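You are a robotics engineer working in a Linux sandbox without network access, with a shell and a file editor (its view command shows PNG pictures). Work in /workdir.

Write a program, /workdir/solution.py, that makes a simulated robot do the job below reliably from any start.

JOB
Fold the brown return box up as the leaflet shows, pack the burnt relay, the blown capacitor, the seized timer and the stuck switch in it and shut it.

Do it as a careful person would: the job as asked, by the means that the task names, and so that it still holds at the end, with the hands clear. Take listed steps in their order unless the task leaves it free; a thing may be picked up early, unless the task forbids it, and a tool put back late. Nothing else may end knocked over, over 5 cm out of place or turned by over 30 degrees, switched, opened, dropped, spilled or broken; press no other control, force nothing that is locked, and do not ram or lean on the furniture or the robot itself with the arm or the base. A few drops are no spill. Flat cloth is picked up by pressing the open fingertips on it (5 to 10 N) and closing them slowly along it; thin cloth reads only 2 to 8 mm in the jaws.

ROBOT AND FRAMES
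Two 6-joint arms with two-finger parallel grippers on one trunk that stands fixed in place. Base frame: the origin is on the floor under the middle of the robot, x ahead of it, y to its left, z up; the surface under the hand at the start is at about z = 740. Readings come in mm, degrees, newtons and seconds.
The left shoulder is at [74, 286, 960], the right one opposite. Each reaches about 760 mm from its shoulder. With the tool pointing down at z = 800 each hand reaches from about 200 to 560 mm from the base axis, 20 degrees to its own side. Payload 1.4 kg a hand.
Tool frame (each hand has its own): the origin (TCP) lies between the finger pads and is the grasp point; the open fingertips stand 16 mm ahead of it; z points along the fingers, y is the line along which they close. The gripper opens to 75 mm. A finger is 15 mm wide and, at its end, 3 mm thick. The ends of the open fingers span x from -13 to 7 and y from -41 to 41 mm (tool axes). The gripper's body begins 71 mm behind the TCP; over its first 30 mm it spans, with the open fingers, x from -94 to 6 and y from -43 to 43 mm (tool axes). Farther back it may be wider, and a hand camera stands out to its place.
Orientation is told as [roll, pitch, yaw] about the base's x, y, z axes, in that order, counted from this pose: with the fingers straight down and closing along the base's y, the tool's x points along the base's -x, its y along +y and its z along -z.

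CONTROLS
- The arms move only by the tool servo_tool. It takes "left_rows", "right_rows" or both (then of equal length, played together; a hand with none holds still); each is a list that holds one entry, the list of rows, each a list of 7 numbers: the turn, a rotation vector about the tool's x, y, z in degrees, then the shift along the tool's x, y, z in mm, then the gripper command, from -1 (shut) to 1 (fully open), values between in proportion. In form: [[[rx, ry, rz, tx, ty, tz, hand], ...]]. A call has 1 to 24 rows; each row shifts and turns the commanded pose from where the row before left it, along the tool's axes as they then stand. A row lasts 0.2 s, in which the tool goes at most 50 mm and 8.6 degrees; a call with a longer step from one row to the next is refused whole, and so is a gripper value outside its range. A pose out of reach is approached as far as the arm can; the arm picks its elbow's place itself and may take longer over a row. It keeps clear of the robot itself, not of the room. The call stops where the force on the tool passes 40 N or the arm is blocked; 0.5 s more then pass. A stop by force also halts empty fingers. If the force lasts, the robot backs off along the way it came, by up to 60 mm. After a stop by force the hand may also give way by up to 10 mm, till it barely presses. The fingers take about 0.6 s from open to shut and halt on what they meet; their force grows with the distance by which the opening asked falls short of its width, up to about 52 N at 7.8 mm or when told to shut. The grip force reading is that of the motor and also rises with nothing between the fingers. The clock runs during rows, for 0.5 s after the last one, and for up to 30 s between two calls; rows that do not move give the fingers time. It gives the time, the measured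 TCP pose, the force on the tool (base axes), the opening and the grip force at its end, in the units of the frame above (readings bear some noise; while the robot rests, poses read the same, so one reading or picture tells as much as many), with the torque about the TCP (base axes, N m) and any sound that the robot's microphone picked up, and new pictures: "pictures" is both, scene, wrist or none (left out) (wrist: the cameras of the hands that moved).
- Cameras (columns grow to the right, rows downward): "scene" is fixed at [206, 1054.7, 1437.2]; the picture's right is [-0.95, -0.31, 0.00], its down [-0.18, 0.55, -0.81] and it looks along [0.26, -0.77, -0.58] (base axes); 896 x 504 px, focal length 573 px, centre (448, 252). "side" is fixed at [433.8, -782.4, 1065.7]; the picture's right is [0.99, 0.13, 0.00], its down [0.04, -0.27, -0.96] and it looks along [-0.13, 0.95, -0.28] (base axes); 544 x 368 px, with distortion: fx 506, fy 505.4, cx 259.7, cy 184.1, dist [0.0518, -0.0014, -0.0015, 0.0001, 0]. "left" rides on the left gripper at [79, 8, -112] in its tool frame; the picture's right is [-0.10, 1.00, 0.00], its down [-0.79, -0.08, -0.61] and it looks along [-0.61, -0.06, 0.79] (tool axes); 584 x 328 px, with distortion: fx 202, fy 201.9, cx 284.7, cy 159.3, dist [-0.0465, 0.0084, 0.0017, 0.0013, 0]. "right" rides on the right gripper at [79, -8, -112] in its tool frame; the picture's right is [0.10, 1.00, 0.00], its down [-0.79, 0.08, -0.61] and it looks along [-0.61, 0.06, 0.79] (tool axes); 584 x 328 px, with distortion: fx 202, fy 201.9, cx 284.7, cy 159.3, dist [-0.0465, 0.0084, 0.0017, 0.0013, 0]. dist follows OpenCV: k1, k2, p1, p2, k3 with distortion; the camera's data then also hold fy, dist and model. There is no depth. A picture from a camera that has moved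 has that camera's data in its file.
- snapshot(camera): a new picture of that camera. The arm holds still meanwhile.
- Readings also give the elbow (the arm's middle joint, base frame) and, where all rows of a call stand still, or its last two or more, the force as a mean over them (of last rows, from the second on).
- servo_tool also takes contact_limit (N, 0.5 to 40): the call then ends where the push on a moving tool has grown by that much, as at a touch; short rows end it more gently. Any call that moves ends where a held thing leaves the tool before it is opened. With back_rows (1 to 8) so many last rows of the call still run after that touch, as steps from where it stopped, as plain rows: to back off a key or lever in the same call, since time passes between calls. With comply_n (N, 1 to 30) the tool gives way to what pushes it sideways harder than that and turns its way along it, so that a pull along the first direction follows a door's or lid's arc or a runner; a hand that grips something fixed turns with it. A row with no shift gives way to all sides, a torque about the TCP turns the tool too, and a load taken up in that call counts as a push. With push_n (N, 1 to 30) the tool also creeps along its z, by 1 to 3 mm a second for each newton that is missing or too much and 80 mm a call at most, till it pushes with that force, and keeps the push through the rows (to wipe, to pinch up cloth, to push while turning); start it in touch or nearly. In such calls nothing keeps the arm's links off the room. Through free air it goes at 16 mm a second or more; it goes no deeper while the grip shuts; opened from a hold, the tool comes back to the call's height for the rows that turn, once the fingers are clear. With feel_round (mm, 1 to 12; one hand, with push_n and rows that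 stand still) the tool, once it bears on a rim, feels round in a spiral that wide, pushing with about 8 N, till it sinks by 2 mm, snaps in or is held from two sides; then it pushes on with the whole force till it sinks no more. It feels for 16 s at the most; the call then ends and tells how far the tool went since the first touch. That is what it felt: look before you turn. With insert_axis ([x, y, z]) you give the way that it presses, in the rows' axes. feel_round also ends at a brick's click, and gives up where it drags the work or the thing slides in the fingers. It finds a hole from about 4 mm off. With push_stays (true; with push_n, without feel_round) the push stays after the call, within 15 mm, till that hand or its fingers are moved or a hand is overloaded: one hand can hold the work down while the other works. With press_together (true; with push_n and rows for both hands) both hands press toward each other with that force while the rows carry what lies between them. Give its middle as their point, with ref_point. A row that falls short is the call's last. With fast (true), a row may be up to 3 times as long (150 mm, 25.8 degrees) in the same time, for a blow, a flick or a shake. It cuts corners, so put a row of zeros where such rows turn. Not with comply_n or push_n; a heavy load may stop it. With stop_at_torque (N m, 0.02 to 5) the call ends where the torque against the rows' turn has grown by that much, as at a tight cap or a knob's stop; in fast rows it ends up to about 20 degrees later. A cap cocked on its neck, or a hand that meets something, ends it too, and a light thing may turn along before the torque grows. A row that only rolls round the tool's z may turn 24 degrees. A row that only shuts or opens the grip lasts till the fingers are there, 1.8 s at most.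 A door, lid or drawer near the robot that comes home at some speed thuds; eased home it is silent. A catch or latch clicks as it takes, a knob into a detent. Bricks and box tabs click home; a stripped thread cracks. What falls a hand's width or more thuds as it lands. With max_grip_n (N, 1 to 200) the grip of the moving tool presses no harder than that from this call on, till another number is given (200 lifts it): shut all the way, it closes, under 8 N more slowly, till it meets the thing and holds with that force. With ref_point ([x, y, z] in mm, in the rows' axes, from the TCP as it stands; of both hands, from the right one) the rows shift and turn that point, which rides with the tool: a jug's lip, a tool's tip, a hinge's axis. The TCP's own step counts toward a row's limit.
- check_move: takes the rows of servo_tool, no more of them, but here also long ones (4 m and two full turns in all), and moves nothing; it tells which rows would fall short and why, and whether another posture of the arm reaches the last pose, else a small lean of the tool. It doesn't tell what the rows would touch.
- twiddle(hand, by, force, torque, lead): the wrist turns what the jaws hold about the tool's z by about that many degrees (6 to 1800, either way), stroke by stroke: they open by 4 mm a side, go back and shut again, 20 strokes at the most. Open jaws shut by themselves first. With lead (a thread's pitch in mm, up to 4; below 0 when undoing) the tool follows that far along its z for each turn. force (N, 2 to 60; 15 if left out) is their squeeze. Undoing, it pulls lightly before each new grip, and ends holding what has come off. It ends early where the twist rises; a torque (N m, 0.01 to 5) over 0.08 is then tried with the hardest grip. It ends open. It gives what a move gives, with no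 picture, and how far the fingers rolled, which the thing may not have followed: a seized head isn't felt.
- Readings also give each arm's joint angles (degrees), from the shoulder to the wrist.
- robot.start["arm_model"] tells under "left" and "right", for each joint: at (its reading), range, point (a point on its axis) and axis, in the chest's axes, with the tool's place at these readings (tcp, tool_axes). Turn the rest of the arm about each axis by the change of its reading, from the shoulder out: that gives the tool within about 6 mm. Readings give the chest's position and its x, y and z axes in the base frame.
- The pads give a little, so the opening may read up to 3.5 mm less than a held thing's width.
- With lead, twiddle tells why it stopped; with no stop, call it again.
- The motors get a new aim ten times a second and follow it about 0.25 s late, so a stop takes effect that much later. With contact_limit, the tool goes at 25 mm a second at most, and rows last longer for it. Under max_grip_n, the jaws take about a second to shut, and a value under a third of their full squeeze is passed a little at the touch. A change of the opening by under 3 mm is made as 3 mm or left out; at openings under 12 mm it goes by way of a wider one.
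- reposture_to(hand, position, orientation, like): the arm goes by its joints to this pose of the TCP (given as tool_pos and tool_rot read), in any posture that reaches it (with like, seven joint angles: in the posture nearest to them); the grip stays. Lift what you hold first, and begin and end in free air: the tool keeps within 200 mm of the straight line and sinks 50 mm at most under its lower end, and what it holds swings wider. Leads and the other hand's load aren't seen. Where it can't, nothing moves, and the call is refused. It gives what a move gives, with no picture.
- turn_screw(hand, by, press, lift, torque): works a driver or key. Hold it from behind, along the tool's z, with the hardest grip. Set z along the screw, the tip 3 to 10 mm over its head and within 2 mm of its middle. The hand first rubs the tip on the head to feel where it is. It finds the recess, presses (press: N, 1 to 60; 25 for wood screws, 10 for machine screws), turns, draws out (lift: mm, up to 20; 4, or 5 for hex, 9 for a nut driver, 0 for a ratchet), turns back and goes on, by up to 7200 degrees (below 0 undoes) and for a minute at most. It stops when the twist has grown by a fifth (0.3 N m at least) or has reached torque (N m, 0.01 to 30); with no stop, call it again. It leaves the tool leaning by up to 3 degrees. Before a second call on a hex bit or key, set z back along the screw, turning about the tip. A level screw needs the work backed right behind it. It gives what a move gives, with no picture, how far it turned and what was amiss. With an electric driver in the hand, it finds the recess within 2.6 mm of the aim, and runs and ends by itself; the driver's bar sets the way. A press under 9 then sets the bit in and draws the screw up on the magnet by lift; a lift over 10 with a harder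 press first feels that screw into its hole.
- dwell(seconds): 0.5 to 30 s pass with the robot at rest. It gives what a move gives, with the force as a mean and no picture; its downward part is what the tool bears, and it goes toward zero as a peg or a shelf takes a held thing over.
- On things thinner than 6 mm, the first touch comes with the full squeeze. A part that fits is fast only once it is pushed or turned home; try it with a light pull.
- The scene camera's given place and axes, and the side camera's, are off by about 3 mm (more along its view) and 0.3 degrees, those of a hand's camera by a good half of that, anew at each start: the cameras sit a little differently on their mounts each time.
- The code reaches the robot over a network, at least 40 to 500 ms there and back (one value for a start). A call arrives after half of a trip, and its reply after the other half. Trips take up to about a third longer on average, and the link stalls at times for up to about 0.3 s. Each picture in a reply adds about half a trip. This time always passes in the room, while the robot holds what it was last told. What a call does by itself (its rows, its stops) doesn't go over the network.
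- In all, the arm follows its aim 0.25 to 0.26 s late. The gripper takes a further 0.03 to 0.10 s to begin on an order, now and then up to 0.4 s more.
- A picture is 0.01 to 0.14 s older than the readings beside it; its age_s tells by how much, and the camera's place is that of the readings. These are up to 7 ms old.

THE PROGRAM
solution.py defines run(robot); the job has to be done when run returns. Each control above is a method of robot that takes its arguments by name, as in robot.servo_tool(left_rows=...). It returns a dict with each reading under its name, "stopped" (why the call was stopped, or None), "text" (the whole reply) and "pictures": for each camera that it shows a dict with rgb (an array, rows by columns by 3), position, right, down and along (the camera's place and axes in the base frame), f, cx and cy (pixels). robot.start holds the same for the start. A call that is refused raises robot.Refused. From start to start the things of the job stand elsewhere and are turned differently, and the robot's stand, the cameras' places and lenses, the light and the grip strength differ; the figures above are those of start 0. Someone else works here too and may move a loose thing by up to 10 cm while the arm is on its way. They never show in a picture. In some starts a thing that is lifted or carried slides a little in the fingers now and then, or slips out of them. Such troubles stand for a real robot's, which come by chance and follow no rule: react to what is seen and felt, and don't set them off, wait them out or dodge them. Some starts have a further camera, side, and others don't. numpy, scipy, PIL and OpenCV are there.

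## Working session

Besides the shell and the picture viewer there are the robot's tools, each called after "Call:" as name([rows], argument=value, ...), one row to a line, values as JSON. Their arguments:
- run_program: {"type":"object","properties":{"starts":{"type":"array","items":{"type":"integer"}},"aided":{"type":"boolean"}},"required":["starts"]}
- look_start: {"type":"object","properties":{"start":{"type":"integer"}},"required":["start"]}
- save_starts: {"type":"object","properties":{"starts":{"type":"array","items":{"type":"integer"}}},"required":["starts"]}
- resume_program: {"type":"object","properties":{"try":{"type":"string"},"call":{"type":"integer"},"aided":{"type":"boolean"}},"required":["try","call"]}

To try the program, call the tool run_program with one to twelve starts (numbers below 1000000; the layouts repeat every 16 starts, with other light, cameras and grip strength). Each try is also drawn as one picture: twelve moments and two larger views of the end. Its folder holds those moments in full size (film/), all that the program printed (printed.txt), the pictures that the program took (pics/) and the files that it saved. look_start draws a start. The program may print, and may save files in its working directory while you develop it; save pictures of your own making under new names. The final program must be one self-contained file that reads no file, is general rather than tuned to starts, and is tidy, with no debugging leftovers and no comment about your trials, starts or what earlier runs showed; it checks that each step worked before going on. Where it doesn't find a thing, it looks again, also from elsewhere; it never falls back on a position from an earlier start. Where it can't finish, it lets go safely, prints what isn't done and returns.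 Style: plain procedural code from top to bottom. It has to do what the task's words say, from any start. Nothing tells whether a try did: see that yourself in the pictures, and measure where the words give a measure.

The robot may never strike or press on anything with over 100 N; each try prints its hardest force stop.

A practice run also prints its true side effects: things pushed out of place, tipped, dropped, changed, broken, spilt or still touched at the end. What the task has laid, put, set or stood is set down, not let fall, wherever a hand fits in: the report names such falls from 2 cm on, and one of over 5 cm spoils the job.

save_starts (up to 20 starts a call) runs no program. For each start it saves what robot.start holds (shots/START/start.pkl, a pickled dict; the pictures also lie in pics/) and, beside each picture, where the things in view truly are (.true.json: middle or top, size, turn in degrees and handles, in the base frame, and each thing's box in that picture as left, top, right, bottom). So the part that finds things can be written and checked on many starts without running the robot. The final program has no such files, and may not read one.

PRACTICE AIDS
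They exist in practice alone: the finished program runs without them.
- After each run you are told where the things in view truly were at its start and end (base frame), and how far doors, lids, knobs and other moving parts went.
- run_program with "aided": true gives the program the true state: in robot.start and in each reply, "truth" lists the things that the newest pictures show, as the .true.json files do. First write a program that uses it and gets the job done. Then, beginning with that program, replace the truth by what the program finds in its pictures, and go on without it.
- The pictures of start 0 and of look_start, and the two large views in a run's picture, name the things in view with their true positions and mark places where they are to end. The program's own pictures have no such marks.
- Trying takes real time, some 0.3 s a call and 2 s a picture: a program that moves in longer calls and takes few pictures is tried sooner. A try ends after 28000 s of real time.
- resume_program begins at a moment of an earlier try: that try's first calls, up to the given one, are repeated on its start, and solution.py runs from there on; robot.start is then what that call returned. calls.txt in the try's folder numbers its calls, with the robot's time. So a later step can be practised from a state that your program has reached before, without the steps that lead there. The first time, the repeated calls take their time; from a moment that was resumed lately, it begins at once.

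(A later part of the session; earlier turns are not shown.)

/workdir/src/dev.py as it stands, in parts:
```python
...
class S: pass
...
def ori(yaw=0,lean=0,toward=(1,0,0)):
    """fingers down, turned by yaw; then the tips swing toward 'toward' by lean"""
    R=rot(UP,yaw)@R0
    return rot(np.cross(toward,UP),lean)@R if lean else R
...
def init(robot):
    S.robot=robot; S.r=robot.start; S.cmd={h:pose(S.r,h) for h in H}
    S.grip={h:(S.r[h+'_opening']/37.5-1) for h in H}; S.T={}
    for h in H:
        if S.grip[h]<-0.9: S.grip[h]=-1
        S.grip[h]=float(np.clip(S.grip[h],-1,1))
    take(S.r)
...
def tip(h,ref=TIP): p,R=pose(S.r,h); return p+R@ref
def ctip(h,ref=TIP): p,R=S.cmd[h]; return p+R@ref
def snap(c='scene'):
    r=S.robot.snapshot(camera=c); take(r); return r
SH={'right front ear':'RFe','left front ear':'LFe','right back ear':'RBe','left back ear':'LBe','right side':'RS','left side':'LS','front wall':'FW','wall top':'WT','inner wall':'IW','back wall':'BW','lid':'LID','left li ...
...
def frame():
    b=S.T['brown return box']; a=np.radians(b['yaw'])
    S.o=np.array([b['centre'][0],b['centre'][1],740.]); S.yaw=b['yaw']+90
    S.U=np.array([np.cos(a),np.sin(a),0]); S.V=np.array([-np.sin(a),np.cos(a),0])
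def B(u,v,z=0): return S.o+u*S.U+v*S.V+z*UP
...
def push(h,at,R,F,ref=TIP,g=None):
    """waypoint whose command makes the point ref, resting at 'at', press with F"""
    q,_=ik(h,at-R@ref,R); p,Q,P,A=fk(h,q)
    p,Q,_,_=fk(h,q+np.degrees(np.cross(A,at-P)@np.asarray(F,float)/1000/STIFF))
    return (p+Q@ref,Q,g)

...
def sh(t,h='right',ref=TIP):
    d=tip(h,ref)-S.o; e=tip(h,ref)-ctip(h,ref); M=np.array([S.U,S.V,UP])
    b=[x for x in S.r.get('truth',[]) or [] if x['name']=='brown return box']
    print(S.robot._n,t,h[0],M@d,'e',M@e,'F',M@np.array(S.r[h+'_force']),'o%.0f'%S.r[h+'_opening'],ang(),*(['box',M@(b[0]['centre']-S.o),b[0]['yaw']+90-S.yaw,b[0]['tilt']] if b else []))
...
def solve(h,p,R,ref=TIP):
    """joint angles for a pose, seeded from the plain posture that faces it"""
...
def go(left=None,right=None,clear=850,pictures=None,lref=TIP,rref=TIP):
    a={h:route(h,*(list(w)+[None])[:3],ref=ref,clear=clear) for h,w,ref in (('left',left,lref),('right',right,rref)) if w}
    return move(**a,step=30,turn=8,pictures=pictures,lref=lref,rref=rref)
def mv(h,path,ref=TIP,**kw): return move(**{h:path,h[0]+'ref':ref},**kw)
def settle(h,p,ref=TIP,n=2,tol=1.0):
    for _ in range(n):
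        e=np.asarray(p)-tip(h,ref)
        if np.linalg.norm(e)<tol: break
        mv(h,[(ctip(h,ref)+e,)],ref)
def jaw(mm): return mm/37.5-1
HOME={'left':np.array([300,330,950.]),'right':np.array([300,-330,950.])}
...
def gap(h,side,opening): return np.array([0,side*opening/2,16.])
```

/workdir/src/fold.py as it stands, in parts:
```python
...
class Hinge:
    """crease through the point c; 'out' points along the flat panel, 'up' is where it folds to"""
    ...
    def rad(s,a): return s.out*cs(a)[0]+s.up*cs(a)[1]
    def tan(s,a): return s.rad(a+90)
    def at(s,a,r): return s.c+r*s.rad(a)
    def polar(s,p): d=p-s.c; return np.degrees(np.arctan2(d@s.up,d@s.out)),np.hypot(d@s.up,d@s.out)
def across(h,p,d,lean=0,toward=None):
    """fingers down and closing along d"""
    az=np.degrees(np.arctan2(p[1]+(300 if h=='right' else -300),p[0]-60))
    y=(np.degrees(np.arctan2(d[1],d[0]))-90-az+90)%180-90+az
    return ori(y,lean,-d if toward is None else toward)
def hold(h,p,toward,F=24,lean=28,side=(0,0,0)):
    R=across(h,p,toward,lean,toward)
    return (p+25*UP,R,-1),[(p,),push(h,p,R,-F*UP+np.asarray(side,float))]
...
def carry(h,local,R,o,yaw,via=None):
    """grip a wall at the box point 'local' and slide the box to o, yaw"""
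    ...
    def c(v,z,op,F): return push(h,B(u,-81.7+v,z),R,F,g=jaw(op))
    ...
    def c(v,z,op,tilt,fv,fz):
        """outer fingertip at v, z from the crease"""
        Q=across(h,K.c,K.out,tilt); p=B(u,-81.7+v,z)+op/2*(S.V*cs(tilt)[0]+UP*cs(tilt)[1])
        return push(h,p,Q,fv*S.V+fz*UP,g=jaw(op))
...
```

Call:
resume_program(try="021_start8", call=187, aided=true)

```text
start 8: the program ran to its end; ended at 487 s after 25 calls; force stops 0; side effects: none; picture: runs/024_start8/film.png
truly, at the start (base frame, mm): brown return box middle [312.0, 97.0, 741.0], turned -94.0 degrees; burnt relay middle [457.0, -112.0, 750.0], turned 40.0 degrees; brown return box inside top [314.0, 97.0, 743.0], turned -94.0 degrees; blown capacitor middle [372.0, -146.0, 750.0], turned 150.0 degrees; seized timer middle [378.0, -219.0, 751.0], turned -89.0 degrees; stuck switch middle [259.0, -134.0, 750.0], turned 139.0 degrees; brown return box left side middle [321.0, 213.0, 741.0], turned to 0.0 degrees (shut 90.0, open 0.0); brown return box back wall middle [418.0, 89.0, 741.0], turned to -0.0 degrees (shut 90.0, open 0.0); brown return box front wall middle [206.0, 106.0, 741.0], turned to -0.0 degrees (shut 90.0, open 0.0); brown return box right side middle [303.0, -18.0, 741.0], turned to 0.0 degrees (shut 90.0, open 0.0); brown return box wall top middle [178.0, 108.0, 741.0], turned to -0.0 degrees (shut 90.0, open 0.0); brown return box left back ear middle [426.0, 205.0, 741.0], turned to 0.0 degrees (shut 90.0, open 0.0); brown return box left front ear middle [214.0, 221.0, 741.0], turned to -0.0 degrees (shut 90.0, open 0.0); brown return box inner wall middle [151.0, 110.0, 741.0], turned to -0.0 degrees (shut 90.0, open 0.0); brown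 return box right back ear middle [409.0, -26.0, 741.0], turned to 0.0 degrees (shut 90.0, open 0.0); brown return box right front ear middle [196.0, -10.0, 741.0], turned to -0.0 degrees (shut 90.0, open 0.0)
truly, at the end (base frame, mm): brown return box middle [401.0, -114.0, 742.0], turned -10.0 degrees; burnt relay middle [304.0, -444.0, 750.0], turned -35.0 degrees; brown return box inside top [401.0, -112.0, 743.0], turned -10.0 degrees; blown capacitor middle [381.0, -445.0, 750.0], turned 145.0 degrees; seized timer middle [469.0, -452.0, 751.0], turned 148.0 degrees; stuck switch middle [295.0, -361.0, 750.0], turned 153.0 degrees; brown return box left side middle [311.0, -99.0, 766.0], turned to 90.4 degrees (shut 90.0, open 0.0); brown return box wall top middle [388.0, -191.0, 792.0], turned to 69.7 degrees (shut 90.0, open 0.0); brown return box inner wall middle [389.0, -187.0, 769.0], turned to 108.5 degrees (shut 90.0, open 0.0); brown return box front wall middle [388.0, -194.0, 766.0], turned to 89.8 degrees (shut 90.0, open 0.0); brown return box left back ear middle [351.0, -25.0, 766.0], turned to 87.5 degrees (shut 90.0, open 0.0); brown return box right side middle [491.0, -129.0, 766.0], turned to 90.0 degrees (shut 90.0, open 0.0); brown return box back wall middle [419.0, -9.0, 741.0], turned to -0.0 degrees (shut 90.0, open 0.0); brown return box right back ear middle [480.0, -40.0, 766.0], turned to 74.3 degrees (shut 90.0, open 0.0); brown return box left lid wing middle [332.0, 111.0, 742.0], turned to 0.1 degrees (shut 90.0, open 0.0); brown return box lid middle [436.0, 91.0, 741.0], turned to -0.0 degrees (shut 90.0, open 0.0)
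truly, parts that move: brown return box left side turns from 90 (shut) to 0 (open) degrees: 0 at the start, 0 to 90.4 on the way, 90.4 at the end; brown return box back wall turns from 90 (shut) to 0 (open) degrees: -0 at the start, -0 to -0 on the way, -0 at the end; brown return box front wall turns from 90 (shut) to 0 (open) degrees: -0 at the start, -0 to 90 on the way, 89.8 at the end; brown return box right side turns from 90 (shut) to 0 (open) degrees: 0 at the start, 0 to 90 on the way, 90 at the end; brown return box wall top turns from 90 (shut) to 0 (open) degrees: -0 at the start, -0 to 70.6 on the way, 69.7 at the end; brown return box left back ear turns from 90 (shut) to 0 (open) degrees: 0 at the start, 0 to 87.5 on the way, 87.5 at the end; brown return box left front ear turns from 90 (shut) to 0 (open) degrees: -0 at the start, -0 to -0 on the way, -0 at the end; brown return box inner wall turns from 90 (shut) to 0 (open) degrees: -0 at the start, -0 to 109.9 on the way, 108.5 at the end
ue: [-0.02, -0.07, -0.02]
right_opening: 0.0
right_finger_force: 42.8
right_joint angles: [22.2, 32.8, 0.0, 90.0, 64.0, 84.7, -59.9]
right_elbow: [211.1, -238.1, 1182.1]
right joints allow a turn about the tool's z of: [180.0, -50.0]
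chest position: [0.2, -0.0, 960.0]
chest axes: [[1.0, 0.0, 0.0], [0.0, 1.0, 0.0], [0.0, 0.0, 1.0]]
10 press l [-80.9 -41.3   6.3] e [ 11.2 -23.7  40. ] F [-1.9  2.5 10. ] o0 RBe=74 LBe=88 RS=90 LS=90 FW=90 WT=70 IW=108 box [0. 0. 1.] 0.0 0
11 op 7 [90.0, 70.4, 109.7, None, None] 8.7 34.8
12 op 14 [89.8, 69.6, 108.6, None, None] 13.9 0.1
13 op 7 [90.0, 70.6, 109.6, None, None] 8.7 33.0
14 op 14 [89.8, 69.6, 108.6, None, None] 13.9 0.1
15 press l [-81.9 -38.5   3. ] e [ 39.3 -67.7  83. ] F [-1.6  0.9 20.3] o0 RBe=74 LBe=88 RS=90 LS=90 FW=90 WT=70 IW=108 box [ 1.4 -2.8  1. ] -1.0 0
16 op 7 [90.0, 70.6, 109.6, None, None] 9.0 21.9
17 op 14 [89.8, 69.6, 108.8, None, None] 13.9 0.0
18 op 7 [90.0, 70.6, 109.6, None, None] 9.0 24.8
19 op 14 [89.8, 69.6, 108.8, None, None] 13.9 0.1
   ! 476.2 ['stops so far: 1', 'stopped in row 10 (left hand): the arm was blocked (hand on something outside); the commanded pose is now the measured one']
20 press l [-82.3 -43.2   9. ] e [0. 0. 0.] F [ 0.5 -0.2  1.3] o0 RBe=74 LBe=88 RS=90 LS=90 FW=90 WT=70 IW=108 box [ 0.6 -4.   1. ] -1.0 0
   ! 478.1 ['stops so far: 1']
21 op 7 [90.0, 70.5, 109.6, None, None] 8.7 32.7
   ! 479.7 ['stops so far: 1']
22 op 14 [89.8, 69.6, 108.8, None, None] 13.6 0.1
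   ! 481.6 ['stops so far: 1']
23 op 7 [90.0, 70.3, 109.9, None, None] 8.7 34.9
   ! 483.2 ['stops so far: 1']
24 op 14 [89.8, 69.6, 108.6, None, None] 13.6 0.1
   ! 485.1 ['stops so far: 1']
   ! 486.6 ['stops so far: 1']
26 free [89.8, 69.7, 108.5, None, None] 39.7 0.0
time_s: 486.6
left_tool_pos: [339.2, -102.4, 803.6]
left_tool_rot: [-33.1, 4.6, -6.3]
left_force: [1.7, -1.1, 0.0]
left_ft_torque: [0.03, -0.01, 0.04]
left_opening: 0.0
left_finger_force: 22.8
left_joint angles: [42.8, 50.3, 0.0, 81.7, 30.1, 61.4, 42.4]
left_elbow: [224.1, 147.9, 1129.0]
right_tool_pos: [427.9, -191.7, 825.5]
right_tool_rot: [0.2, 0.7, -8.0]
right_force: [-2.5, -0.3, -0.1]
right_ft_torque: [0.02, -0.01, -0.02]
right_opening: 39.7
right_finger_force: 0.0
right_joint angles: [13.8, 40.8, 0.0, 85.1, 54.7, 89.5, 21.7]
right_elbow: [246.9, -253.9, 1159.9]
right joints allow a turn about the tool's z of: [80.0, -140.0]
chest position: [0.2, -0.0, 960.0]
chest axes: [[1.0, 0.0, 0.0], [0.0, 1.0, 0.0], [0.0, 0.0, 1.0]]
stops so far: 1
```

```bash
cd /workdir; cat > src/e7.py <<'E'
def fine(t):
    T={SH.get(x['name'][17:]):x.get('now') for x in S.r.get('truth',[])}
    print(S.robot._n,t,[T.get(k) for k in ('FW','WT','IW','RFe','LFe')],S.r['right_opening'],S.r['right_finger_force'])
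def run(robot):
    init(robot); snap(); frame(); h='right'
    R=across(h,S.o,S.U); p=B(0,-76,54)
    go(right=(p+15*UP,R,jaw(40)),clear=830); settle(h,p+15*UP); e=ctip(h)-tip(h); e[2]=0
    mv(h,[(p+e,)],step=6,pictures='wrist'); sh('touch')
    for F in (8,15,22,29,36):
        mv(h,[push(h,p+e,R,-F*UP)],step=4,pictures='wrist'); sh('press'); fine(F)
    mv(h,[(p,),(p+40*UP,)],pictures='both'); fine('free')
E
cat src/dev.py src/fold.py src/e7.py > solution.py
```

```text
(no output)
```

Call:
resume_program(try="021_start8", call=187, aided=true)

```text
start 8: the program ran to its end; ended at 452 s after 11 calls; force stops 0; side effects: none; picture: runs/025_start8/film.png
truly, at the start (base frame, mm): brown return box middle [312.0, 97.0, 741.0], turned -94.0 degrees; burnt relay middle [457.0, -112.0, 750.0], turned 40.0 degrees; brown return box inside top [314.0, 97.0, 743.0], turned -94.0 degrees; blown capacitor middle [372.0, -146.0, 750.0], turned 150.0 degrees; seized timer middle [378.0, -219.0, 751.0], turned -89.0 degrees; stuck switch middle [259.0, -134.0, 750.0], turned 139.0 degrees; brown return box left side middle [321.0, 213.0, 741.0], turned to 0.0 degrees (shut 90.0, open 0.0); brown return box back wall middle [418.0, 89.0, 741.0], turned to -0.0 degrees (shut 90.0, open 0.0); brown return box front wall middle [206.0, 106.0, 741.0], turned to -0.0 degrees (shut 90.0, open 0.0); brown return box right side middle [303.0, -18.0, 741.0], turned to 0.0 degrees (shut 90.0, open 0.0); brown return box wall top middle [178.0, 108.0, 741.0], turned to -0.0 degrees (shut 90.0, open 0.0); brown return box left back ear middle [426.0, 205.0, 741.0], turned to 0.0 degrees (shut 90.0, open 0.0); brown return box left front ear middle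 [214.0, 221.0, 741.0], turned to -0.0 degrees (shut 90.0, open 0.0); brown return box inner wall middle [151.0, 110.0, 741.0], turned to -0.0 degrees (shut 90.0, open 0.0); brown return box right back ear middle [409.0, -26.0, 741.0], turned to 0.0 degrees (shut 90.0, open 0.0); brown return box right front ear middle [196.0, -10.0, 741.0], turned to -0.0 degrees (shut 90.0, open 0.0)
truly, at the end (base frame, mm): brown return box middle [401.0, -110.0, 742.0], turned -8.0 degrees; burnt relay middle [304.0, -444.0, 750.0], turned -35.0 degrees; brown return box inside top [401.0, -108.0, 743.0], turned -8.0 degrees; blown capacitor middle [381.0, -445.0, 750.0], turned 145.0 degrees; seized timer middle [469.0, -452.0, 751.0], turned 148.0 degrees; stuck switch middle [295.0, -361.0, 750.0], turned 153.0 degrees; brown return box wall top middle [390.0, -188.0, 792.0], turned to 70.3 degrees (shut 90.0, open 0.0); brown return box inner wall middle [391.0, -184.0, 769.0], turned to 107.1 degrees (shut 90.0, open 0.0); brown return box front wall middle [390.0, -191.0, 766.0], turned to 89.7 degrees (shut 90.0, open 0.0); brown return box right side middle [491.0, -122.0, 766.0], turned to 90.0 degrees (shut 90.0, open 0.0); brown return box left side middle [310.0, -98.0, 766.0], turned to 90.4 degrees (shut 90.0, open 0.0); brown return box left back ear middle [348.0, -23.0, 766.0], turned to 87.5 degrees (shut 90.0, open 0.0); brown return box right back ear middle [477.0, -34.0, 766.0], turned to 74.3 degrees (shut 90.0, open 0.0); brown return box back wall middle [415.0, -5.0, 742.0], turned to -0.0 degrees (shut 90.0, open 0.0); brown return box lid flap middle [441.0, 191.0, 742.0], turned to 0.4 degrees (shut 90.0, open 0.0); brown return box lid middle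 [428.0, 95.0, 741.0], turned to 0.0 degrees (shut 90.0, open 0.0)
truly, parts that move: brown return box left side turns from 90 (shut) to 0 (open) degrees: 0 at the start, 0 to 90.4 on the way, 90.4 at the end; brown return box back wall turns from 90 (shut) to 0 (open) degrees: -0 at the start, -0 to -0 on the way, -0 at the end; brown return box front wall turns from 90 (shut) to 0 (open) degrees: -0 at the start, -0 to 89.7 on the way, 89.7 at the end; brown return box right side turns from 90 (shut) to 0 (open) degrees: 0 at the start, 0 to 90 on the way, 90 at the end; brown return box wall top turns from 90 (shut) to 0 (open) degrees: -0 at the start, -0 to 70.6 on the way, 70.3 at the end; brown return box left back ear turns from 90 (shut) to 0 (open) degrees: 0 at the start, 0 to 87.5 on the way, 87.5 at the end; brown return box left front ear turns from 90 (shut) to 0 (open) degrees: -0 at the start, -0 to -0 on the way, -0 at the end; brown return box inner wall turns from 90 (shut) to 0 (open) degrees: -0 at the start, -0 to 107.8 on the way, 107.1 at the end
6 touch r [ -0.5 -75.3  59.4] e [-0.7  4.9  5.4] F [-0.3 -0.7  0.6] o40 RBe=74 LBe=88 RS=90 LS=90 FW=90 WT=70 IW=108 box [0. 0. 2.] 0.0 0
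7 press r [ -2.9 -75.8  52.6] e [ 6.8  4.2 14.1] F [-0.4 -1.2  3.1] o40 RBe=74 LBe=88 RS=90 LS=90 FW=90 WT=70 IW=108 box [0. 0. 2.] 0.0 0
7 8 [89.7, 70.0, 107.8, None, None] 40.0 0.1
8 press r [ -3.3 -74.9  51.4] e [15.6  5.3 26. ] F [ 0.5 -0.2 11. ] o40 RBe=74 LBe=88 RS=90 LS=90 FW=90 WT=70 IW=108 box [0. 0. 2.] 0.0 0
8 15 [89.7, 70.1, 107.6, None, None] 40.0 0.1
9 press r [ -3.9 -74.3  50.2] e [24.6  6.4 37.4] F [-0.1 -0.4 18.1] o40 RBe=74 LBe=88 RS=90 LS=90 FW=90 WT=70 IW=107 box [0. 0. 2.] 0.0 0
9 22 [89.7, 70.3, 107.3, None, None] 40.0 0.0
10 press r [ -5.2 -74.7  48.9] e [33.4  6.7 48.2] F [ 0.4 -0.1 24.3] o40 RBe=74 LBe=88 RS=90 LS=90 FW=90 WT=70 IW=107 box [0. 0. 2.] 0.0 0
10 29 [89.7, 70.5, 107.1, None, None] 40.0 0.0
11 press r [ -6.8 -76.7  45.5] e [42.3  5.8 56.4] F [ 0.4  0.6 30.2] o40 RBe=74 LBe=88 RS=90 LS=90 FW=90 WT=71 IW=107 box [0. 0. 2.] 0.0 0
11 36 [89.7, 70.6, 106.9, None, None] 40.0 0.1
12 free [89.7, 70.3, 107.1, None, None] 40.0 0.1
```

```bash
cd /workdir; cat > src/e7.py <<'E'
def fine(t):
    T={SH.get(x['name'][17:]):x.get('now') for x in S.r.get('truth',[])}
    print(S.robot._n,t,[T.get(k) for k in ('FW','WT','IW')],S.r['right_opening'],S.r['right_finger_force'],'z%.1f'%(tip('right')[2]-740),S.r['right_force'])
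def run(robot):
    init(robot); snap(); frame(); h='right'
    R=across(h,S.o,S.V); p=B(0,-78,24)
    go(right=(p+45*UP,R,jaw(35)),clear=830)
    for N in (8,13,20):
        mv(h,[(p,None,jaw(30))],step=10); settle(h,p); e=ctip(h)-tip(h); e[2]=0
        mv(h,[(ctip(h),None,-1,1)],pictures='wrist',max_grip_n=N); fine('pinch %d'%N)
        for F in (10,20,30):
            mv(h,[push(h,p+e-F*0.3*UP,R,-F*UP)],step=4,pictures='wrist'); fine(F)
        mv(h,[(tip(h)+e,)],step=10)
        mv(h,[(ctip(h),None,jaw(30),1)],pictures='wrist'); fine('open')
    mv(h,[(p+60*UP,)],pictures='both'); fine('free')
E
cat src/dev.py src/fold.py src/e7.py > solution.py
```

```text
(no output)
```

Call:
resume_program(try="021_start8", call=187, aided=true)

```text
start 8: the program ran to its end; ended at 484 s after 30 calls; force stops 0; side effects: none; picture: runs/026_start8/film.png
truly, at the start (base frame, mm): brown return box middle [312.0, 97.0, 741.0], turned -94.0 degrees; burnt relay middle [457.0, -112.0, 750.0], turned 40.0 degrees; brown return box inside top [314.0, 97.0, 743.0], turned -94.0 degrees; blown capacitor middle [372.0, -146.0, 750.0], turned 150.0 degrees; seized timer middle [378.0, -219.0, 751.0], turned -89.0 degrees; stuck switch middle [259.0, -134.0, 750.0], turned 139.0 degrees; brown return box left side middle [321.0, 213.0, 741.0], turned to 0.0 degrees (shut 90.0, open 0.0); brown return box back wall middle [418.0, 89.0, 741.0], turned to -0.0 degrees (shut 90.0, open 0.0); brown return box front wall middle [206.0, 106.0, 741.0], turned to -0.0 degrees (shut 90.0, open 0.0); brown return box right side middle [303.0, -18.0, 741.0], turned to 0.0 degrees (shut 90.0, open 0.0); brown return box wall top middle [178.0, 108.0, 741.0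], turned to -0.0 degrees (shut 90.0, open 0.0); brown return box left back ear middle [426.0, 205.0, 741.0], turned to 0.0 degrees (shut 90.0, open 0.0); brown return box left front ear middle [214.0, 221.0, 741.0], turned to -0.0 degrees (shut 90.0, open 0.0); brown return box inner wall middle [151.0, 110.0, 741.0], turned to -0.0 degrees (shut 90.0, open 0.0); brown return box right back ear middle [409.0, -26.0, 741.0], turned to 0.0 degrees (shut 90.0, open 0.0); brown return box right front ear middle [196.0, -10.0, 741.0], turned to -0.0 degrees (shut 90.0, open 0.0)
truly, at the end (base frame, mm): brown return box middle [414.0, -116.0, 742.0], turned -11.0 degrees; burnt relay middle [304.0, -444.0, 750.0], turned -35.0 degrees; brown return box inside top [414.0, -114.0, 743.0], turned -11.0 degrees; blown capacitor middle [381.0, -445.0, 750.0], turned 145.0 degrees; seized timer middle [469.0, -452.0, 751.0], turned 148.0 degrees; stuck switch middle [295.0, -361.0, 750.0], turned 153.0 degrees; brown return box wall top middle [399.0, -193.0, 791.0], turned to 79.2 degrees (shut 90.0, open 0.0); brown return box inner wall middle [400.0, -189.0, 768.0], turned to 99.8 degrees (shut 90.0, open 0.0); brown return box front wall middle [398.0, -196.0, 766.0], turned to 89.5 degrees (shut 90.0, open 0.0); brown return box left side middle [324.0, -98.0, 766.0], turned to 90.3 degrees (shut 90.0, open 0.0); brown return box right side middle [503.0, -133.0, 766.0], turned to 90.0 degrees (shut 90.0, open 0.0); brown return box left back ear middle [366.0, -25.0, 766.0], turned to 87.3 degrees (shut 90.0, open 0.0); brown return box right back ear middle [494.0, -44.0, 766.0], turned to 74.2 degrees (shut 90.0, open 0.0); brown return box back wall middle [434.0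, -11.0, 742.0], turned to -0.1 degrees (shut 90.0, open 0.0); brown return box lid middle [453.0, 88.0, 741.0], turned to 0.1 degrees (shut 90.0, open 0.0); brown return box left lid wing middle [349.0, 111.0, 742.0], turned to 0.1 degrees (shut 90.0, open 0.0)
truly, parts that move: brown return box left side turns from 90 (shut) to 0 (open) degrees: 0 at the start, 0 to 90.4 on the way, 90.3 at the end; brown return box back wall turns from 90 (shut) to 0 (open) degrees: -0 at the start, -0.1 to 1.4 on the way, -0.1 at the end; brown return box front wall turns from 90 (shut) to 0 (open) degrees: -0 at the start, -0 to 90.5 on the way, 89.5 at the end; brown return box right side turns from 90 (shut) to 0 (open) degrees: 0 at the start, 0 to 90 on the way, 90 at the end; brown return box wall top turns from 90 (shut) to 0 (open) degrees: -0 at the start, -0 to 80.3 on the way, 79.2 at the end; brown return box left back ear turns from 90 (shut) to 0 (open) degrees: 0 at the start, 0 to 87.5 on the way, 87.3 at the end; brown return box left front ear turns from 90 (shut) to 0 (open) degrees: -0 at the start, -0 to 90 on the way, 89.6 at the end; brown return box inner wall turns from 90 (shut) to 0 (open) degrees: -0 at the start, -0 to 110.6 on the way, 99.8 at the end
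7 pinch 8 [90.0, 69.5, 110.6] 9.0 18.6 z22.2 [-1.5, -0.7, 0.0]
8 10 [90.0, 69.6, 110.4] 9.0 19.0 z21.0 [0.1, 0.1, 7.6]
9 20 [89.9, 73.0, 107.2] 9.0 18.9 z19.6 [0.8, 0.4, 18.0]
   ! 452.9 ['heard: click, click']
10 30 [90.0, 80.3, 100.1] 9.3 20.0 z16.4 [-0.4, 0.7, 27.1]
12 open [89.5, 79.9, 99.1] 30.2 0.0 z25.6 [0.4, -0.9, 0.7]
16 pinch 13 [90.5, 79.8, 100.6] 10.1 9.9 z22.2 [-0.4, 0.0, 0.6]
17 10 [90.1, 79.8, 100.7] 9.0 31.3 z20.9 [2.6, 0.6, 9.3]
18 20 [90.0, 79.8, 100.7] 9.0 31.2 z19.4 [-0.1, 0.9, 19.6]
19 30 [90.0, 79.8, 100.7] 9.0 30.8 z17.0 [0.2, -0.4, 28.6]
21 open [89.5, 79.4, 99.6] 29.9 0.1 z21.4 [-0.3, -0.8, 0.0]
25 pinch 20 [90.5, 79.6, 100.8] 9.3 29.4 z22.6 [0.1, -0.7, 1.6]
26 10 [89.9, 79.6, 100.9] 9.0 26.0 z20.0 [2.1, 1.3, 8.5]
27 20 [89.9, 79.6, 100.9] 9.0 26.6 z18.6 [0.6, 0.8, 19.1]
28 30 [90.0, 79.6, 100.9] 9.0 26.0 z16.7 [1.0, 0.3, 29.1]
30 open [89.5, 79.2, 99.8] 29.9 0.1 z25.3 [-2.5, -1.1, 0.7]
31 free [89.5, 79.2, 99.8] 29.9 0.0 z85.0 [-0.9, -0.9, -0.3]
```

```bash
cd /workdir; grep -l heard runs/*/printed.txt; grep -n heard runs/*/printed.txt | cut -c1-200; tail -5 runs/026_start8/calls.txt; cat > src/e7.py <<'E'
def fine(t):
    T={SH.get(x['name'][17:]):x.get('now') for x in S.r.get('truth',[])}
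    b=[x for x in S.r.get('truth',[]) if x['name']=='brown return box']
    print(S.robot._n,t,[T.get(k) for k in ('FW','WT','IW')],S.r['right_opening'],S.r['right_finger_force'],'z%.1f'%(tip('right')[2]-740),S.r['right_force'],[(x['centre'],x['tilt']) for x in b])
def run(robot):
    init(robot); snap(); frame(); h='right'
    print([t for t in S.r['truth'] if 'inner' in t['name'] or 'top' in t['name']])
    R=across(h,S.o,S.U); p=B(0,-76,54)
    go(right=(p+15*UP,R,jaw(40)),clear=830); settle(h,p+15*UP); e=ctip(h)-tip(h); e[2]=0
    mv(h,[(p+e,)],step=6,pictures='wrist'); sh('touch')
    for F in (15,25,36):
        mv(h,[push(h,p+e,R,-F*UP)],step=4,pictures='wrist'); fine(F)
    mv(h,[(p,),(p+40*UP,)],pictures='both'); fine('free')
    R=across(h,S.o,S.V,35,-S.V); go(right=(B(0,-40,40),R,-1),pictures='wrist')
E
cat src/dev.py src/fold.py src/e7.py > solution.py
```

```text
runs/026_start8/printed.txt
runs/026_start8/printed.txt:4:   ! 452.9 ['heard: click, click']
213 477.8 s servo_tool
214 479.6 s servo_tool
215 481.5 s servo_tool
216 482.5 s servo_tool
217 483.8 s servo_tool
```

Call:
resume_program(try="026_start8", call=217, aided=true)

```text
start 8: the program ran to its end; ended at 504 s after 10 calls; force stops 0; side effects: none; picture: runs/027_start8/film.png
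truly, at the start (base frame, mm): brown return box middle [312.0, 97.0, 741.0], turned -94.0 degrees; burnt relay middle [457.0, -112.0, 750.0], turned 40.0 degrees; brown return box inside top [314.0, 97.0, 743.0], turned -94.0 degrees; blown capacitor middle [372.0, -146.0, 750.0], turned 150.0 degrees; seized timer middle [378.0, -219.0, 751.0], turned -89.0 degrees; stuck switch middle [259.0, -134.0, 750.0], turned 139.0 degrees; brown return box left side middle [321.0, 213.0, 741.0], turned to 0.0 degrees (shut 90.0, open 0.0); brown return box back wall middle [418.0, 89.0, 741.0], turned to -0.0 degrees (shut 90.0, open 0.0); brown return box front wall middle [206.0, 106.0, 741.0], turned to -0.0 degrees (shut 90.0, open 0.0); brown return box right side middle [303.0, -18.0, 741.0], turned to 0.0 degrees (shut 90.0, open 0.0); brown return box wall top middle [178.0, 108.0, 741.0], turned to -0.0 degrees (shut 90.0, open 0.0); brown return box left back ear middle [426.0, 205.0, 741.0], turned to 0.0 degrees (shut 90.0, open 0.0); brown return box left front ear middle [214.0, 221.0, 741.0], turned to -0.0 degrees (shut 90.0, open 0.0); brown return box inner wall middle [151.0, 110.0, 741.0], turned to -0.0 degrees (shut 90.0, open 0.0); brown return box right back ear middle [409.0, -26.0, 741.0], turned to 0.0 degrees (shut 90.0, open 0.0); brown return box right front ear middle [196.0, -10.0, 741.0], turned to -0.0 degrees (shut 90.0, open 0.0)
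truly, at the end (base frame, mm): brown return box middle [414.0, -116.0, 742.0], turned -11.0 degrees; burnt relay middle [304.0, -444.0, 750.0], turned -35.0 degrees; brown return box inside top [414.0, -114.0, 743.0], turned -11.0 degrees; blown capacitor middle [381.0, -445.0, 750.0], turned 145.0 degrees; seized timer middle [469.0, -452.0, 751.0], turned 148.0 degrees; stuck switch middle [295.0, -361.0, 750.0], turned 153.0 degrees; brown return box wall top middle [399.0, -193.0, 791.0], turned to 90.0 degrees (shut 90.0, open 0.0); brown return box right side middle [503.0, -133.0, 766.0], turned to 90.0 degrees (shut 90.0, open 0.0); brown return box inner wall middle [399.0, -189.0, 766.0], turned to 89.2 degrees (shut 90.0, open 0.0); brown return box front wall middle [398.0, -196.0, 766.0], turned to 89.4 degrees (shut 90.0, open 0.0); brown return box right back ear middle [494.0, -44.0, 766.0], turned to 74.2 degrees (shut 90.0, open 0.0); brown return box left side middle [324.0, -98.0, 766.0], turned to 90.3 degrees (shut 90.0, open 0.0); brown return box left back ear middle [366.0, -25.0, 766.0], turned to 87.3 degrees (shut 90.0, open 0.0); brown return box back wall middle [434.0, -11.0, 742.0], turned to -0.1 degrees (shut 90.0, open 0.0); brown return box lid middle [453.0, 88.0, 741.0], turned to 0.0 degrees (shut 90.0, open 0.0); brown return box right lid wing middle [557.0, 71.0, 742.0], turned to 0.1 degrees (shut 90.0, open 0.0)
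truly, parts that move: brown return box left side turns from 90 (shut) to 0 (open) degrees: 0 at the start, 0 to 90.4 on the way, 90.3 at the end; brown return box back wall turns from 90 (shut) to 0 (open) degrees: -0 at the start, -0.1 to 1.4 on the way, -0.1 at the end; brown return box front wall turns from 90 (shut) to 0 (open) degrees: -0 at the start, -0 to 90.5 on the way, 89.4 at the end; brown return box right side turns from 90 (shut) to 0 (open) degrees: 0 at the start, 0 to 90 on the way, 90 at the end; brown return box wall top turns from 90 (shut) to 0 (open) degrees: -0 at the start, -0 to 90 on the way, 90 at the end; brown return box left back ear turns from 90 (shut) to 0 (open) degrees: 0 at the start, 0 to 87.5 on the way, 87.3 at the end; brown return box left front ear turns from 90 (shut) to 0 (open) degrees: -0 at the start, -0 to -0 on the way, -0 at the end; brown return box inner wall turns from 90 (shut) to 0 (open) degrees: -0 at the start, -0 to 110.6 on the way, 89.2 at the end
[{'name': 'brown return box wall top', 'centre': [399.0, -193.0, 791.0], 'moves': 'turns', 'axis': [-0.98, 0.19, 0.0], 'pivot': [398.0, -196.0, 790.0], 'now': 79.2, 'shut_open': [90.0, 0.0]}, {'name': 'brown return box inner wall', 'centre': [400.0, -189.0, 768.0], 'handles': [[400.0, -188.0, 752.0]], 'moves': 'turns', 'axis': [-0.98, 0.19, 0.0], 'pivot': [399.0, -190.0, 792.0], 'now': 99.8, 'shut_open': [90.0, 0.0]}]
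6 touch r [  1.3 -74.8  59. ] e [2.9 1.1 5. ] F [ 0.5 -0.5  0. ] o40 RBe=74 LBe=87 RS=90 LS=90 FW=90 WT=79 IW=100 box [0. 0. 2.] 0.0 0
7 15 [89.6, 79.2, 99.8] 39.7 0.1 z50.3 [-0.3, -0.4, 11.4] [([414.0, -116.0, 742.0], 0)]
8 25 [89.5, 87.7, 91.5] 39.7 0.0 z48.3 [1.7, -0.9, 20.0] [([414.0, -116.0, 742.0], 0)]
9 36 [90.0, 90.0, 89.2] 39.7 0.0 z43.7 [0.2, 0.0, 28.9] [([414.0, -116.0, 742.0], 0)]
10 free [89.4, 90.0, 89.2] 40.0 0.1 z93.3 [-0.3, -0.5, -0.8] [([414.0, -116.0, 742.0], 0)]
   route: out of reach right [ 406.4 -155.3  850. ] 58.03136966878475
   ! 503.7 ['right hand out of reach, approached as far as the arm can: row 18 (row 18: joint 4 at its end (1 is at the shoulder); short by 14.0 mm and 6.0 degrees)']
```

```bash
cd /workdir; cut -c1-220 runs/013_start8/printed.txt; tail -4 runs/027_start8/calls.txt
```

```text
4 a l [-143.4   49.1   -0.6] e [-23.4  -0.9   9.4] F [-4.4 -0.4  5.1] o0  box [0. 0. 2.] 0.0 0
4 a r [149.   49.1  -0.2] e [29.  -0.9  9.8] F [ 3.8 -1.   3.6] o0  box [0. 0. 2.] 0.0 0
5 a l [-85.7 118.1   0.3] e [-30.9 -13.9  10.3] F [-5.7 -4.6  3.2] o0  box [52.1 61.1  2. ] -2.0 0
5 a r [194.  110.3   0.3] e [  8.8 -17.5  10.3] F [-0.8  4.2  3.6] o0  box [52.1 61.1  2. ] -2.0 0
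6 a l [-148.3   42.8  109.8] e [-2.   1.2 -0.2] F [0.1 2.2 0.2] o0  box [52.1 61.1  2. ] -2.0 0
6 a r [252.6  33.4 109.5] e [-1.1 -1.2 -0.5] F [-0.5  1.2  0. ] o0  box [52.1 61.1  2. ] -2.0 0
[423.   2. 740.] -1.0
11 engaged z0=739.2 r [131.5 -20.4  -0.3] e [ 53.7 -10.7   0.4] F [ 9.5 -3.7  2.3] o75  box [0. 0. 1.] 0.0 0
12 lifted r [ 92.8 -17.5  26.6] e [22.7 -6.1 -8.2] F [-0.7 -0.9  0.8] o74 RS=4 box [0. 0. 1.] 0.0 0
   polar 87.36731497958154 27.37647377046304
13 rest r [137.4 -23.7  83.1] e [ 3.8 -3.7 -3.1] F [ 0.8 -3.6 -1.6] o0 RS=4 box [0. 0. 1.] 0.0 0
16 engaged z0=738.9 r [131.4 -21.8  -0.6] e [ 53.7 -12.1   0.5] F [ 8.7 -2.7  3.9] o75 RS=4 box [0. 0. 1.] 0.0 0
17 lifted r [126.9 -22.   18.7] e [ 56.8 -10.7 -15.8] F [ 8.7 -0.3 -1.1] o75 RS=26 box [0. 0. 1.] 0.0 0
   polar 29.197468095732493 40.58319572497084
18 rest r [161.8 -23.   50.2] e [ 4.5 -3.  -2.1] F [ 0.2  0.9 -2.1] o0 RS=9 box [0. 0. 1.] 0.0 0
21 engaged z0=739.1 r [130.6 -21.5  -0.5] e [ 52.8 -11.8   0.4] F [ 9.5 -1.6  3. ] o75 RS=9 box [0. 0. 1.] 0.0 0
22 lifted r [121.6 -21.5  23.5] e [ 52.1 -10.2 -10.5] F [ 8.4 -0.8 -2. ] o75 RS=38 box [0. 0. 1.] 0.0 0
   polar 39.1039300959607 38.74677971113177
23 rest r [158.3 -23.1  56.2] e [ 3.5 -3.1 -2.8] F [ 0.2 -0.2  0.1] o0 RS=16 box [0. 0. 1.] 0.0 0
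26 fold90 r [ 85.4 -21.1  43.5] e [22.5 -2.7 -9. ] F [ 5.6 -3.5  0.3] o0 RS=95 box [0. 0. 1.] 0.0 0
   polar (np.float64(98.21133856781461), np.float64(42.42023694360035))
27 fold140 r [ 58.  -21.8  30.6] e [ 6.2  2.6 16.3] F [ 4.6 -1.6  5.4] o0 RFe=-4 RBe=-4 RS=136 box [0. 0. 1.] 0.0 0
   polar (np.float64(139.0127870090138), np.float64(44.410977829303135))
28 fold170 r [ 55.4 -21.8  23.7] e [-11.2   8.7  43.3] F [ 3.8 -1.1 14.6] o0 RFe=-23 RBe=-23 RS=145 box [0. 0. 1.] 0.0 0
   polar (np.float64(148.393772648536), np.float64(42.44441912652357))
29 press r [ 53.  -21.6  12.4] e [-50.8  30.3  69. ] F [ 0.7 -0.8 21.2] o0 RFe=-77 RBe=-77 RS=161 box [0. 0. 1.] 0.0 0
30 free r [121.4 -22.5  72.3] e [ 2.9 -2.5 -3.5] F [-0.5  0.2 -0.5] o0 RFe=-39 RBe=-39 RS=90 box [0. 0. 1.] 0.0 0
31 done l [-30.8   6.2  97.6] e [-0.8 -3.8 -2.4] F [-1.5 -2.3 -0.7] o0 RFe=-39 RBe=-39 RS=90 box [0. 0. 2.] 0.0 0
[423.   2. 740.] -1.0
36 engaged z0=740.4 l [-135.6  -23.4    1. ] e [-56.9 -12.    1.9] F [-10.3  -1.3   5.1] o75 RFe=-39 RBe=-39 RS=89 box [0. 0. 1.] 0.0 0
37 lifted l [-92.2 -23.   31.5] e [-18.5 -10.7  -6.7] F [ 1.2 -1.5 -1.5] o75 RFe=-39 RBe=-39 RS=88 LS=6 box [0. 0. 1.] 0.0 0
   polar 88.69219635659768 31.12370408129737
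38 rest l [-133.8  -23.2   84.6] e [-0.9 -3.2 -2.2] F [-0.6 -2.4 -1.2] o0 RFe=-39 RBe=-39 RS=88 LS=6 box [0. 0. 1.] 0.0 0
41 engaged z0=740.5 l [-135.   -23.2    1. ] e [-56.3 -11.7   1.8] F [-10.5  -1.6   3.7] o75 RFe=-39 RBe=-39 RS=88 LS=6 box [0. 0. 1.] 0.0 0
42 lifted l [-123.7  -22.9   30.1] e [-50.4 -10.6  -7.8] F [-7.4 -0.   0.6] o75 RFe=-39 RBe=-39 RS=88 LS=43 box [0. 0. 1.] 0.0 0
   polar 42.618994804476436 43.75020542494122
43 rest l [-155.1  -23.    59.1] e [-1.3 -3.  -2.2] F [ 0.6 -0.8  0. ] o0 RFe=-39 RBe=-39 RS=88 LS=19 box [0. 0. 1.] 0.0 0
46 engaged z0=740.3 l [-131.9  -21.9    1.3] e [-53.3 -10.4   2.2] F [-9.  -0.4  3.4] o75 RFe=-39 RBe=-39 RS=88 LS=19 box [0. 0. 1.] 0.0 0
47 lifted l [-102.1  -21.5   33.3] e [-30.9  -9.3  -2.2] F [-5.6 -1.6  0.8] o75 RFe=-39 RBe=-39 RS=88 LS=74 box [0. 0. 1.] 0.0 0
   polar 72.2001872734339 34.555982559766385
48 rest l [-142.8  -22.8   76.9] e [-1.1 -2.8 -1.9] F [ 1.5  1.2 -0.6] o0 RFe=-39 RBe=-39 RS=88 LS=36 box [0. 0. 1.] 0.0 0
51 fold90 l [-86.8 -23.1  39.7] e [-23.8  -3.9 -12.1] F [-4.7 -1.5 -1.3] o0 RFe=-39 RBe=-39 RS=88 LS=98 box [0. 0. 1.] 0.0 0
   polar (np.float64(96.94232233108318), np.float64(38.52481487078466))
52 fold140 l [-60.3 -22.2  30.5] e [-8.9  2.7 16.5] F [-3.8 -0.9  9.2] o0 RFe=-39 LFe=-8 RBe=-39 LBe=-8 RS=88 LS=139 box [0. 0. 1.] 0.0 0
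   polar (np.float64(137.09302561143517), np.float64(42.65857314225259))
53 fold170 l [-58.  -21.4  24.6] e [ 7.6  9.1 44. ] F [-4.8 -2.1 16.3] o0 RFe=-39 LFe=-29 RBe=-39 LBe=-29 RS=88 LS=148 box [0. 0. 1.] 0.0 0
   polar (np.float64(145.42455665343925), np.float64(40.63042271933557))
54 press l [-56.  -21.5  14.6] e [45.2 29.4 70.9] F [-1.7  0.4 23.1] o0 RFe=-39 LFe=-78 RBe=-39 LBe=-78 RS=88 LS=161 box [0. 0. 1.] 0.0 0
55 free l [-120.4  -23.    73.9] e [-1.9 -3.  -1.9] F [ 0.5 -0.8 -0.9] o0 RFe=-39 LFe=-40 RBe=-39 LBe=-40 RS=88 LS=92 box [0. 0. 1.] 0.0 0
56 done r [34.3  8.  95. ] e [ 4.3 -2.  -5. ] F [ 1.  -2.1 -0.2] o0 RFe=-39 LFe=-40 RBe=-39 LBe=-40 RS=88 LS=92 box [ 1. -1.  2.] 0.0 0
224 494.8 s servo_tool
225 496.9 s servo_tool
226 498.8 s servo_tool
227 503.7 s servo_tool
```

```bash
cd /workdir; cat >> src/fold.py <<'E'
def lift(h,K,L,N=12,T=3.8,top=40,lean=7):
    R=across(h,K.at(0,L),K.out,lean); ref=gap(h,np.sign(R[:,1]@K.out),75); p=K.at(0,L+12)
    go(**{h:(p+20*UP,R,1),h[0]+'ref':ref},clear=790)
    mv(h,[(p,),push(h,p,R,-3*UP,ref)],ref,step=8); z0=tip(h,ref)[2]; dz=(z0-K.c[2])*UP
    mv(h,[push(h,K.at(0,L+2)+dz,R,-3*K.out-2*UP,ref),push(h,K.at(0,L+2)+dz,R,-N*K.out-2*UP,ref)],ref,step=8); sh('engaged z0=%.1f'%z0,h,ref)
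    r=(tip(h,ref)-K.c)@K.out
    path=[push(h,K.at(a,r)+dz,R,-N*K.rad(a)+T*np.interp(a,[0,8,50],[0.5,1,1.4])*K.tan(a),ref)+(1,) for a in (0,10,20,30,40) if a<=top]
    mv(h,path,ref,pictures='wrist'); sh('lifted',h,ref); a,r1=K.polar(tip(h,ref)-dz); print('   polar',a,r1,r)
    mv(h,[push(h,K.at(b,L+1)+dz,R,-3*K.rad(b),ref) for b in (min(a,45),min(a,45)*0.6)]+[(K.at(min(a,45)*0.6,L+20)+dz,R),(K.at(min(a,45)*0.6,L+20)+30*UP,R)],ref,step=12,pictures='wrist'); sh('rest',h,ref)
    return r1>r-6 and a>25 and a<60
def overfold(h,K,L,peak=150,M=0.3,a0=15,lean=30):
    R=across(h,K.at(0,L),K.out,lean); dn=K.rad(180+90-lean+14)
    def pt(a): return K.at(a,L+3)+12*dn if a<90-lean+14 else K.at(a+5,L-11)
    def F(a): return M*1000/(L-4)*np.interp(a,[10,90,180],[0.5,0.9,1.3])*K.tan(a)-np.interp(a,[0,30,70],[5,5,0])*K.rad(a)
    p=pt(a0); p[2]=max(p[2],743)
    go(**{h:(p+15*K.out+20*UP,R,-1)},clear=790); mv(h,[(p+15*K.out,),(p,)],step=6)
    mv(h,[push(h,pt(a),R,F(a)) for a in [*range(a0+5,peak-4,10),peak]],step=8,pictures='wrist'); sh('peak',h); print('   polar',K.polar(tip(h)))
    mv(h,[(K.at(a,L-8),R) for a in range(peak-10,int(peak*0.45),-20)]+[(K.at(peak*0.45,L+30),)],step=10,pictures='wrist'); sh('free',h)
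E
cat > src/e8.py <<'E'
def run(robot):
    init(robot); go(right=((400,-200,850),ori(0),-1),pictures='scene'); frame()
    K=Hinge(B(0,283.7,1.5),S.V); h,o='left','right'
    w,path=hold(o,B(0,175,3),S.V,side=4*S.V); go(**{o:w},clear=830); mv(o,path,step=10); sh('hold')
    for k in range(3):
        if lift(h,K,40.3): break
    overfold(h,K,40.3,100)
    mv(o,[(B(0,175,10),),(B(0,160,100),)],pictures='scene'); sh('done',o)
    go(left=(HOME['left'],ori(0))); frame()
    carry('right',(91.5,20,28),across('right',B(91.5,20,28),S.U),np.array([330,0,740.]),0); frame(); print(S.o,S.yaw)
    go(right=((380,-250,850),ori(0),-1),pictures='scene'); sh('P1')
E
cat src/dev.py src/fold.py src/e8.py > solution.py; python3 - <<'E'
exec(open('/workdir/src/dev.py').read())
for p,yaw in (((504,-113,768),80),((504,-113,768),-100),((350,-91,768),0),((350,-91,768),-10),((324,-80,768),80),((324,-80,768),-100),((350,91,768),0)):
    print(p,yaw,[solve(h,np.array(p,float),ori(yaw)) for h in H])
E
```

```text
(504, -113, 768) 80 [(array([ 39.3,  89.2,   2. ,  86.7,  90. , 118. ]), np.float64(45.64855502487671)), (array([ 27. ,  65. ,  49.5,  65.5,  90. , -53. ]), np.float64(0.006484592117321833))]
(504, -113, 768) -100 [(array([ 46.3,  85.2,  10.6,  78.8,  90.1, -54.5]), np.float64(81.15988753430628)), (array([ 18.2,  51.8,  75.1,  53.1,  90. , 118. ]), np.float64(0.7209030955874058))]
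(350, -91, 768) 0 [(array([49.5, 67.9, 43.9, 68.2, 90. , 49.5]), np.float64(0.01250884915849772)), (array([32. , 38.8, 99.1, 42.1, 90. , 32. ]), np.float64(0.0002658430064371362))]
(350, -91, 768) -10 [(array([50.1, 70.4, 38.9, 70.7, 90. , 40.1]), np.float64(0.0014493974502465896)), (array([ 31.1,  38. , 100.6,  41.5,  90. ,  41.1]), np.float64(0.00044149096650443584))]
(324, -80, 768) 80 [(array([ 50.9,  45.9,  86.1,  48. ,  90. , 118. ]), np.float64(46.285370776993894)), (array([ 44.1,  36. , 104. ,  40. ,  90. , -35.9]), np.float64(0.0003086555001199844))]
(324, -80, 768) -100 [(array([ 58.8,  61. ,  57.4,  61.6,  90. , -41.2]), np.float64(0.018337824311481066)), (array([ 34.3,  24.5, 123.5,  32. ,  90. , 118. ]), np.float64(58.11143964222407))]
(350, 91, 768) 0 [(array([32. , 38.8, 99.1, 42.1, 90. , 32. ]), np.float64(0.0002658430064371362)), (array([49.5, 67.9, 43.9, 68.2, 90. , 49.5]), np.float64(0.01250884915849772))]
```

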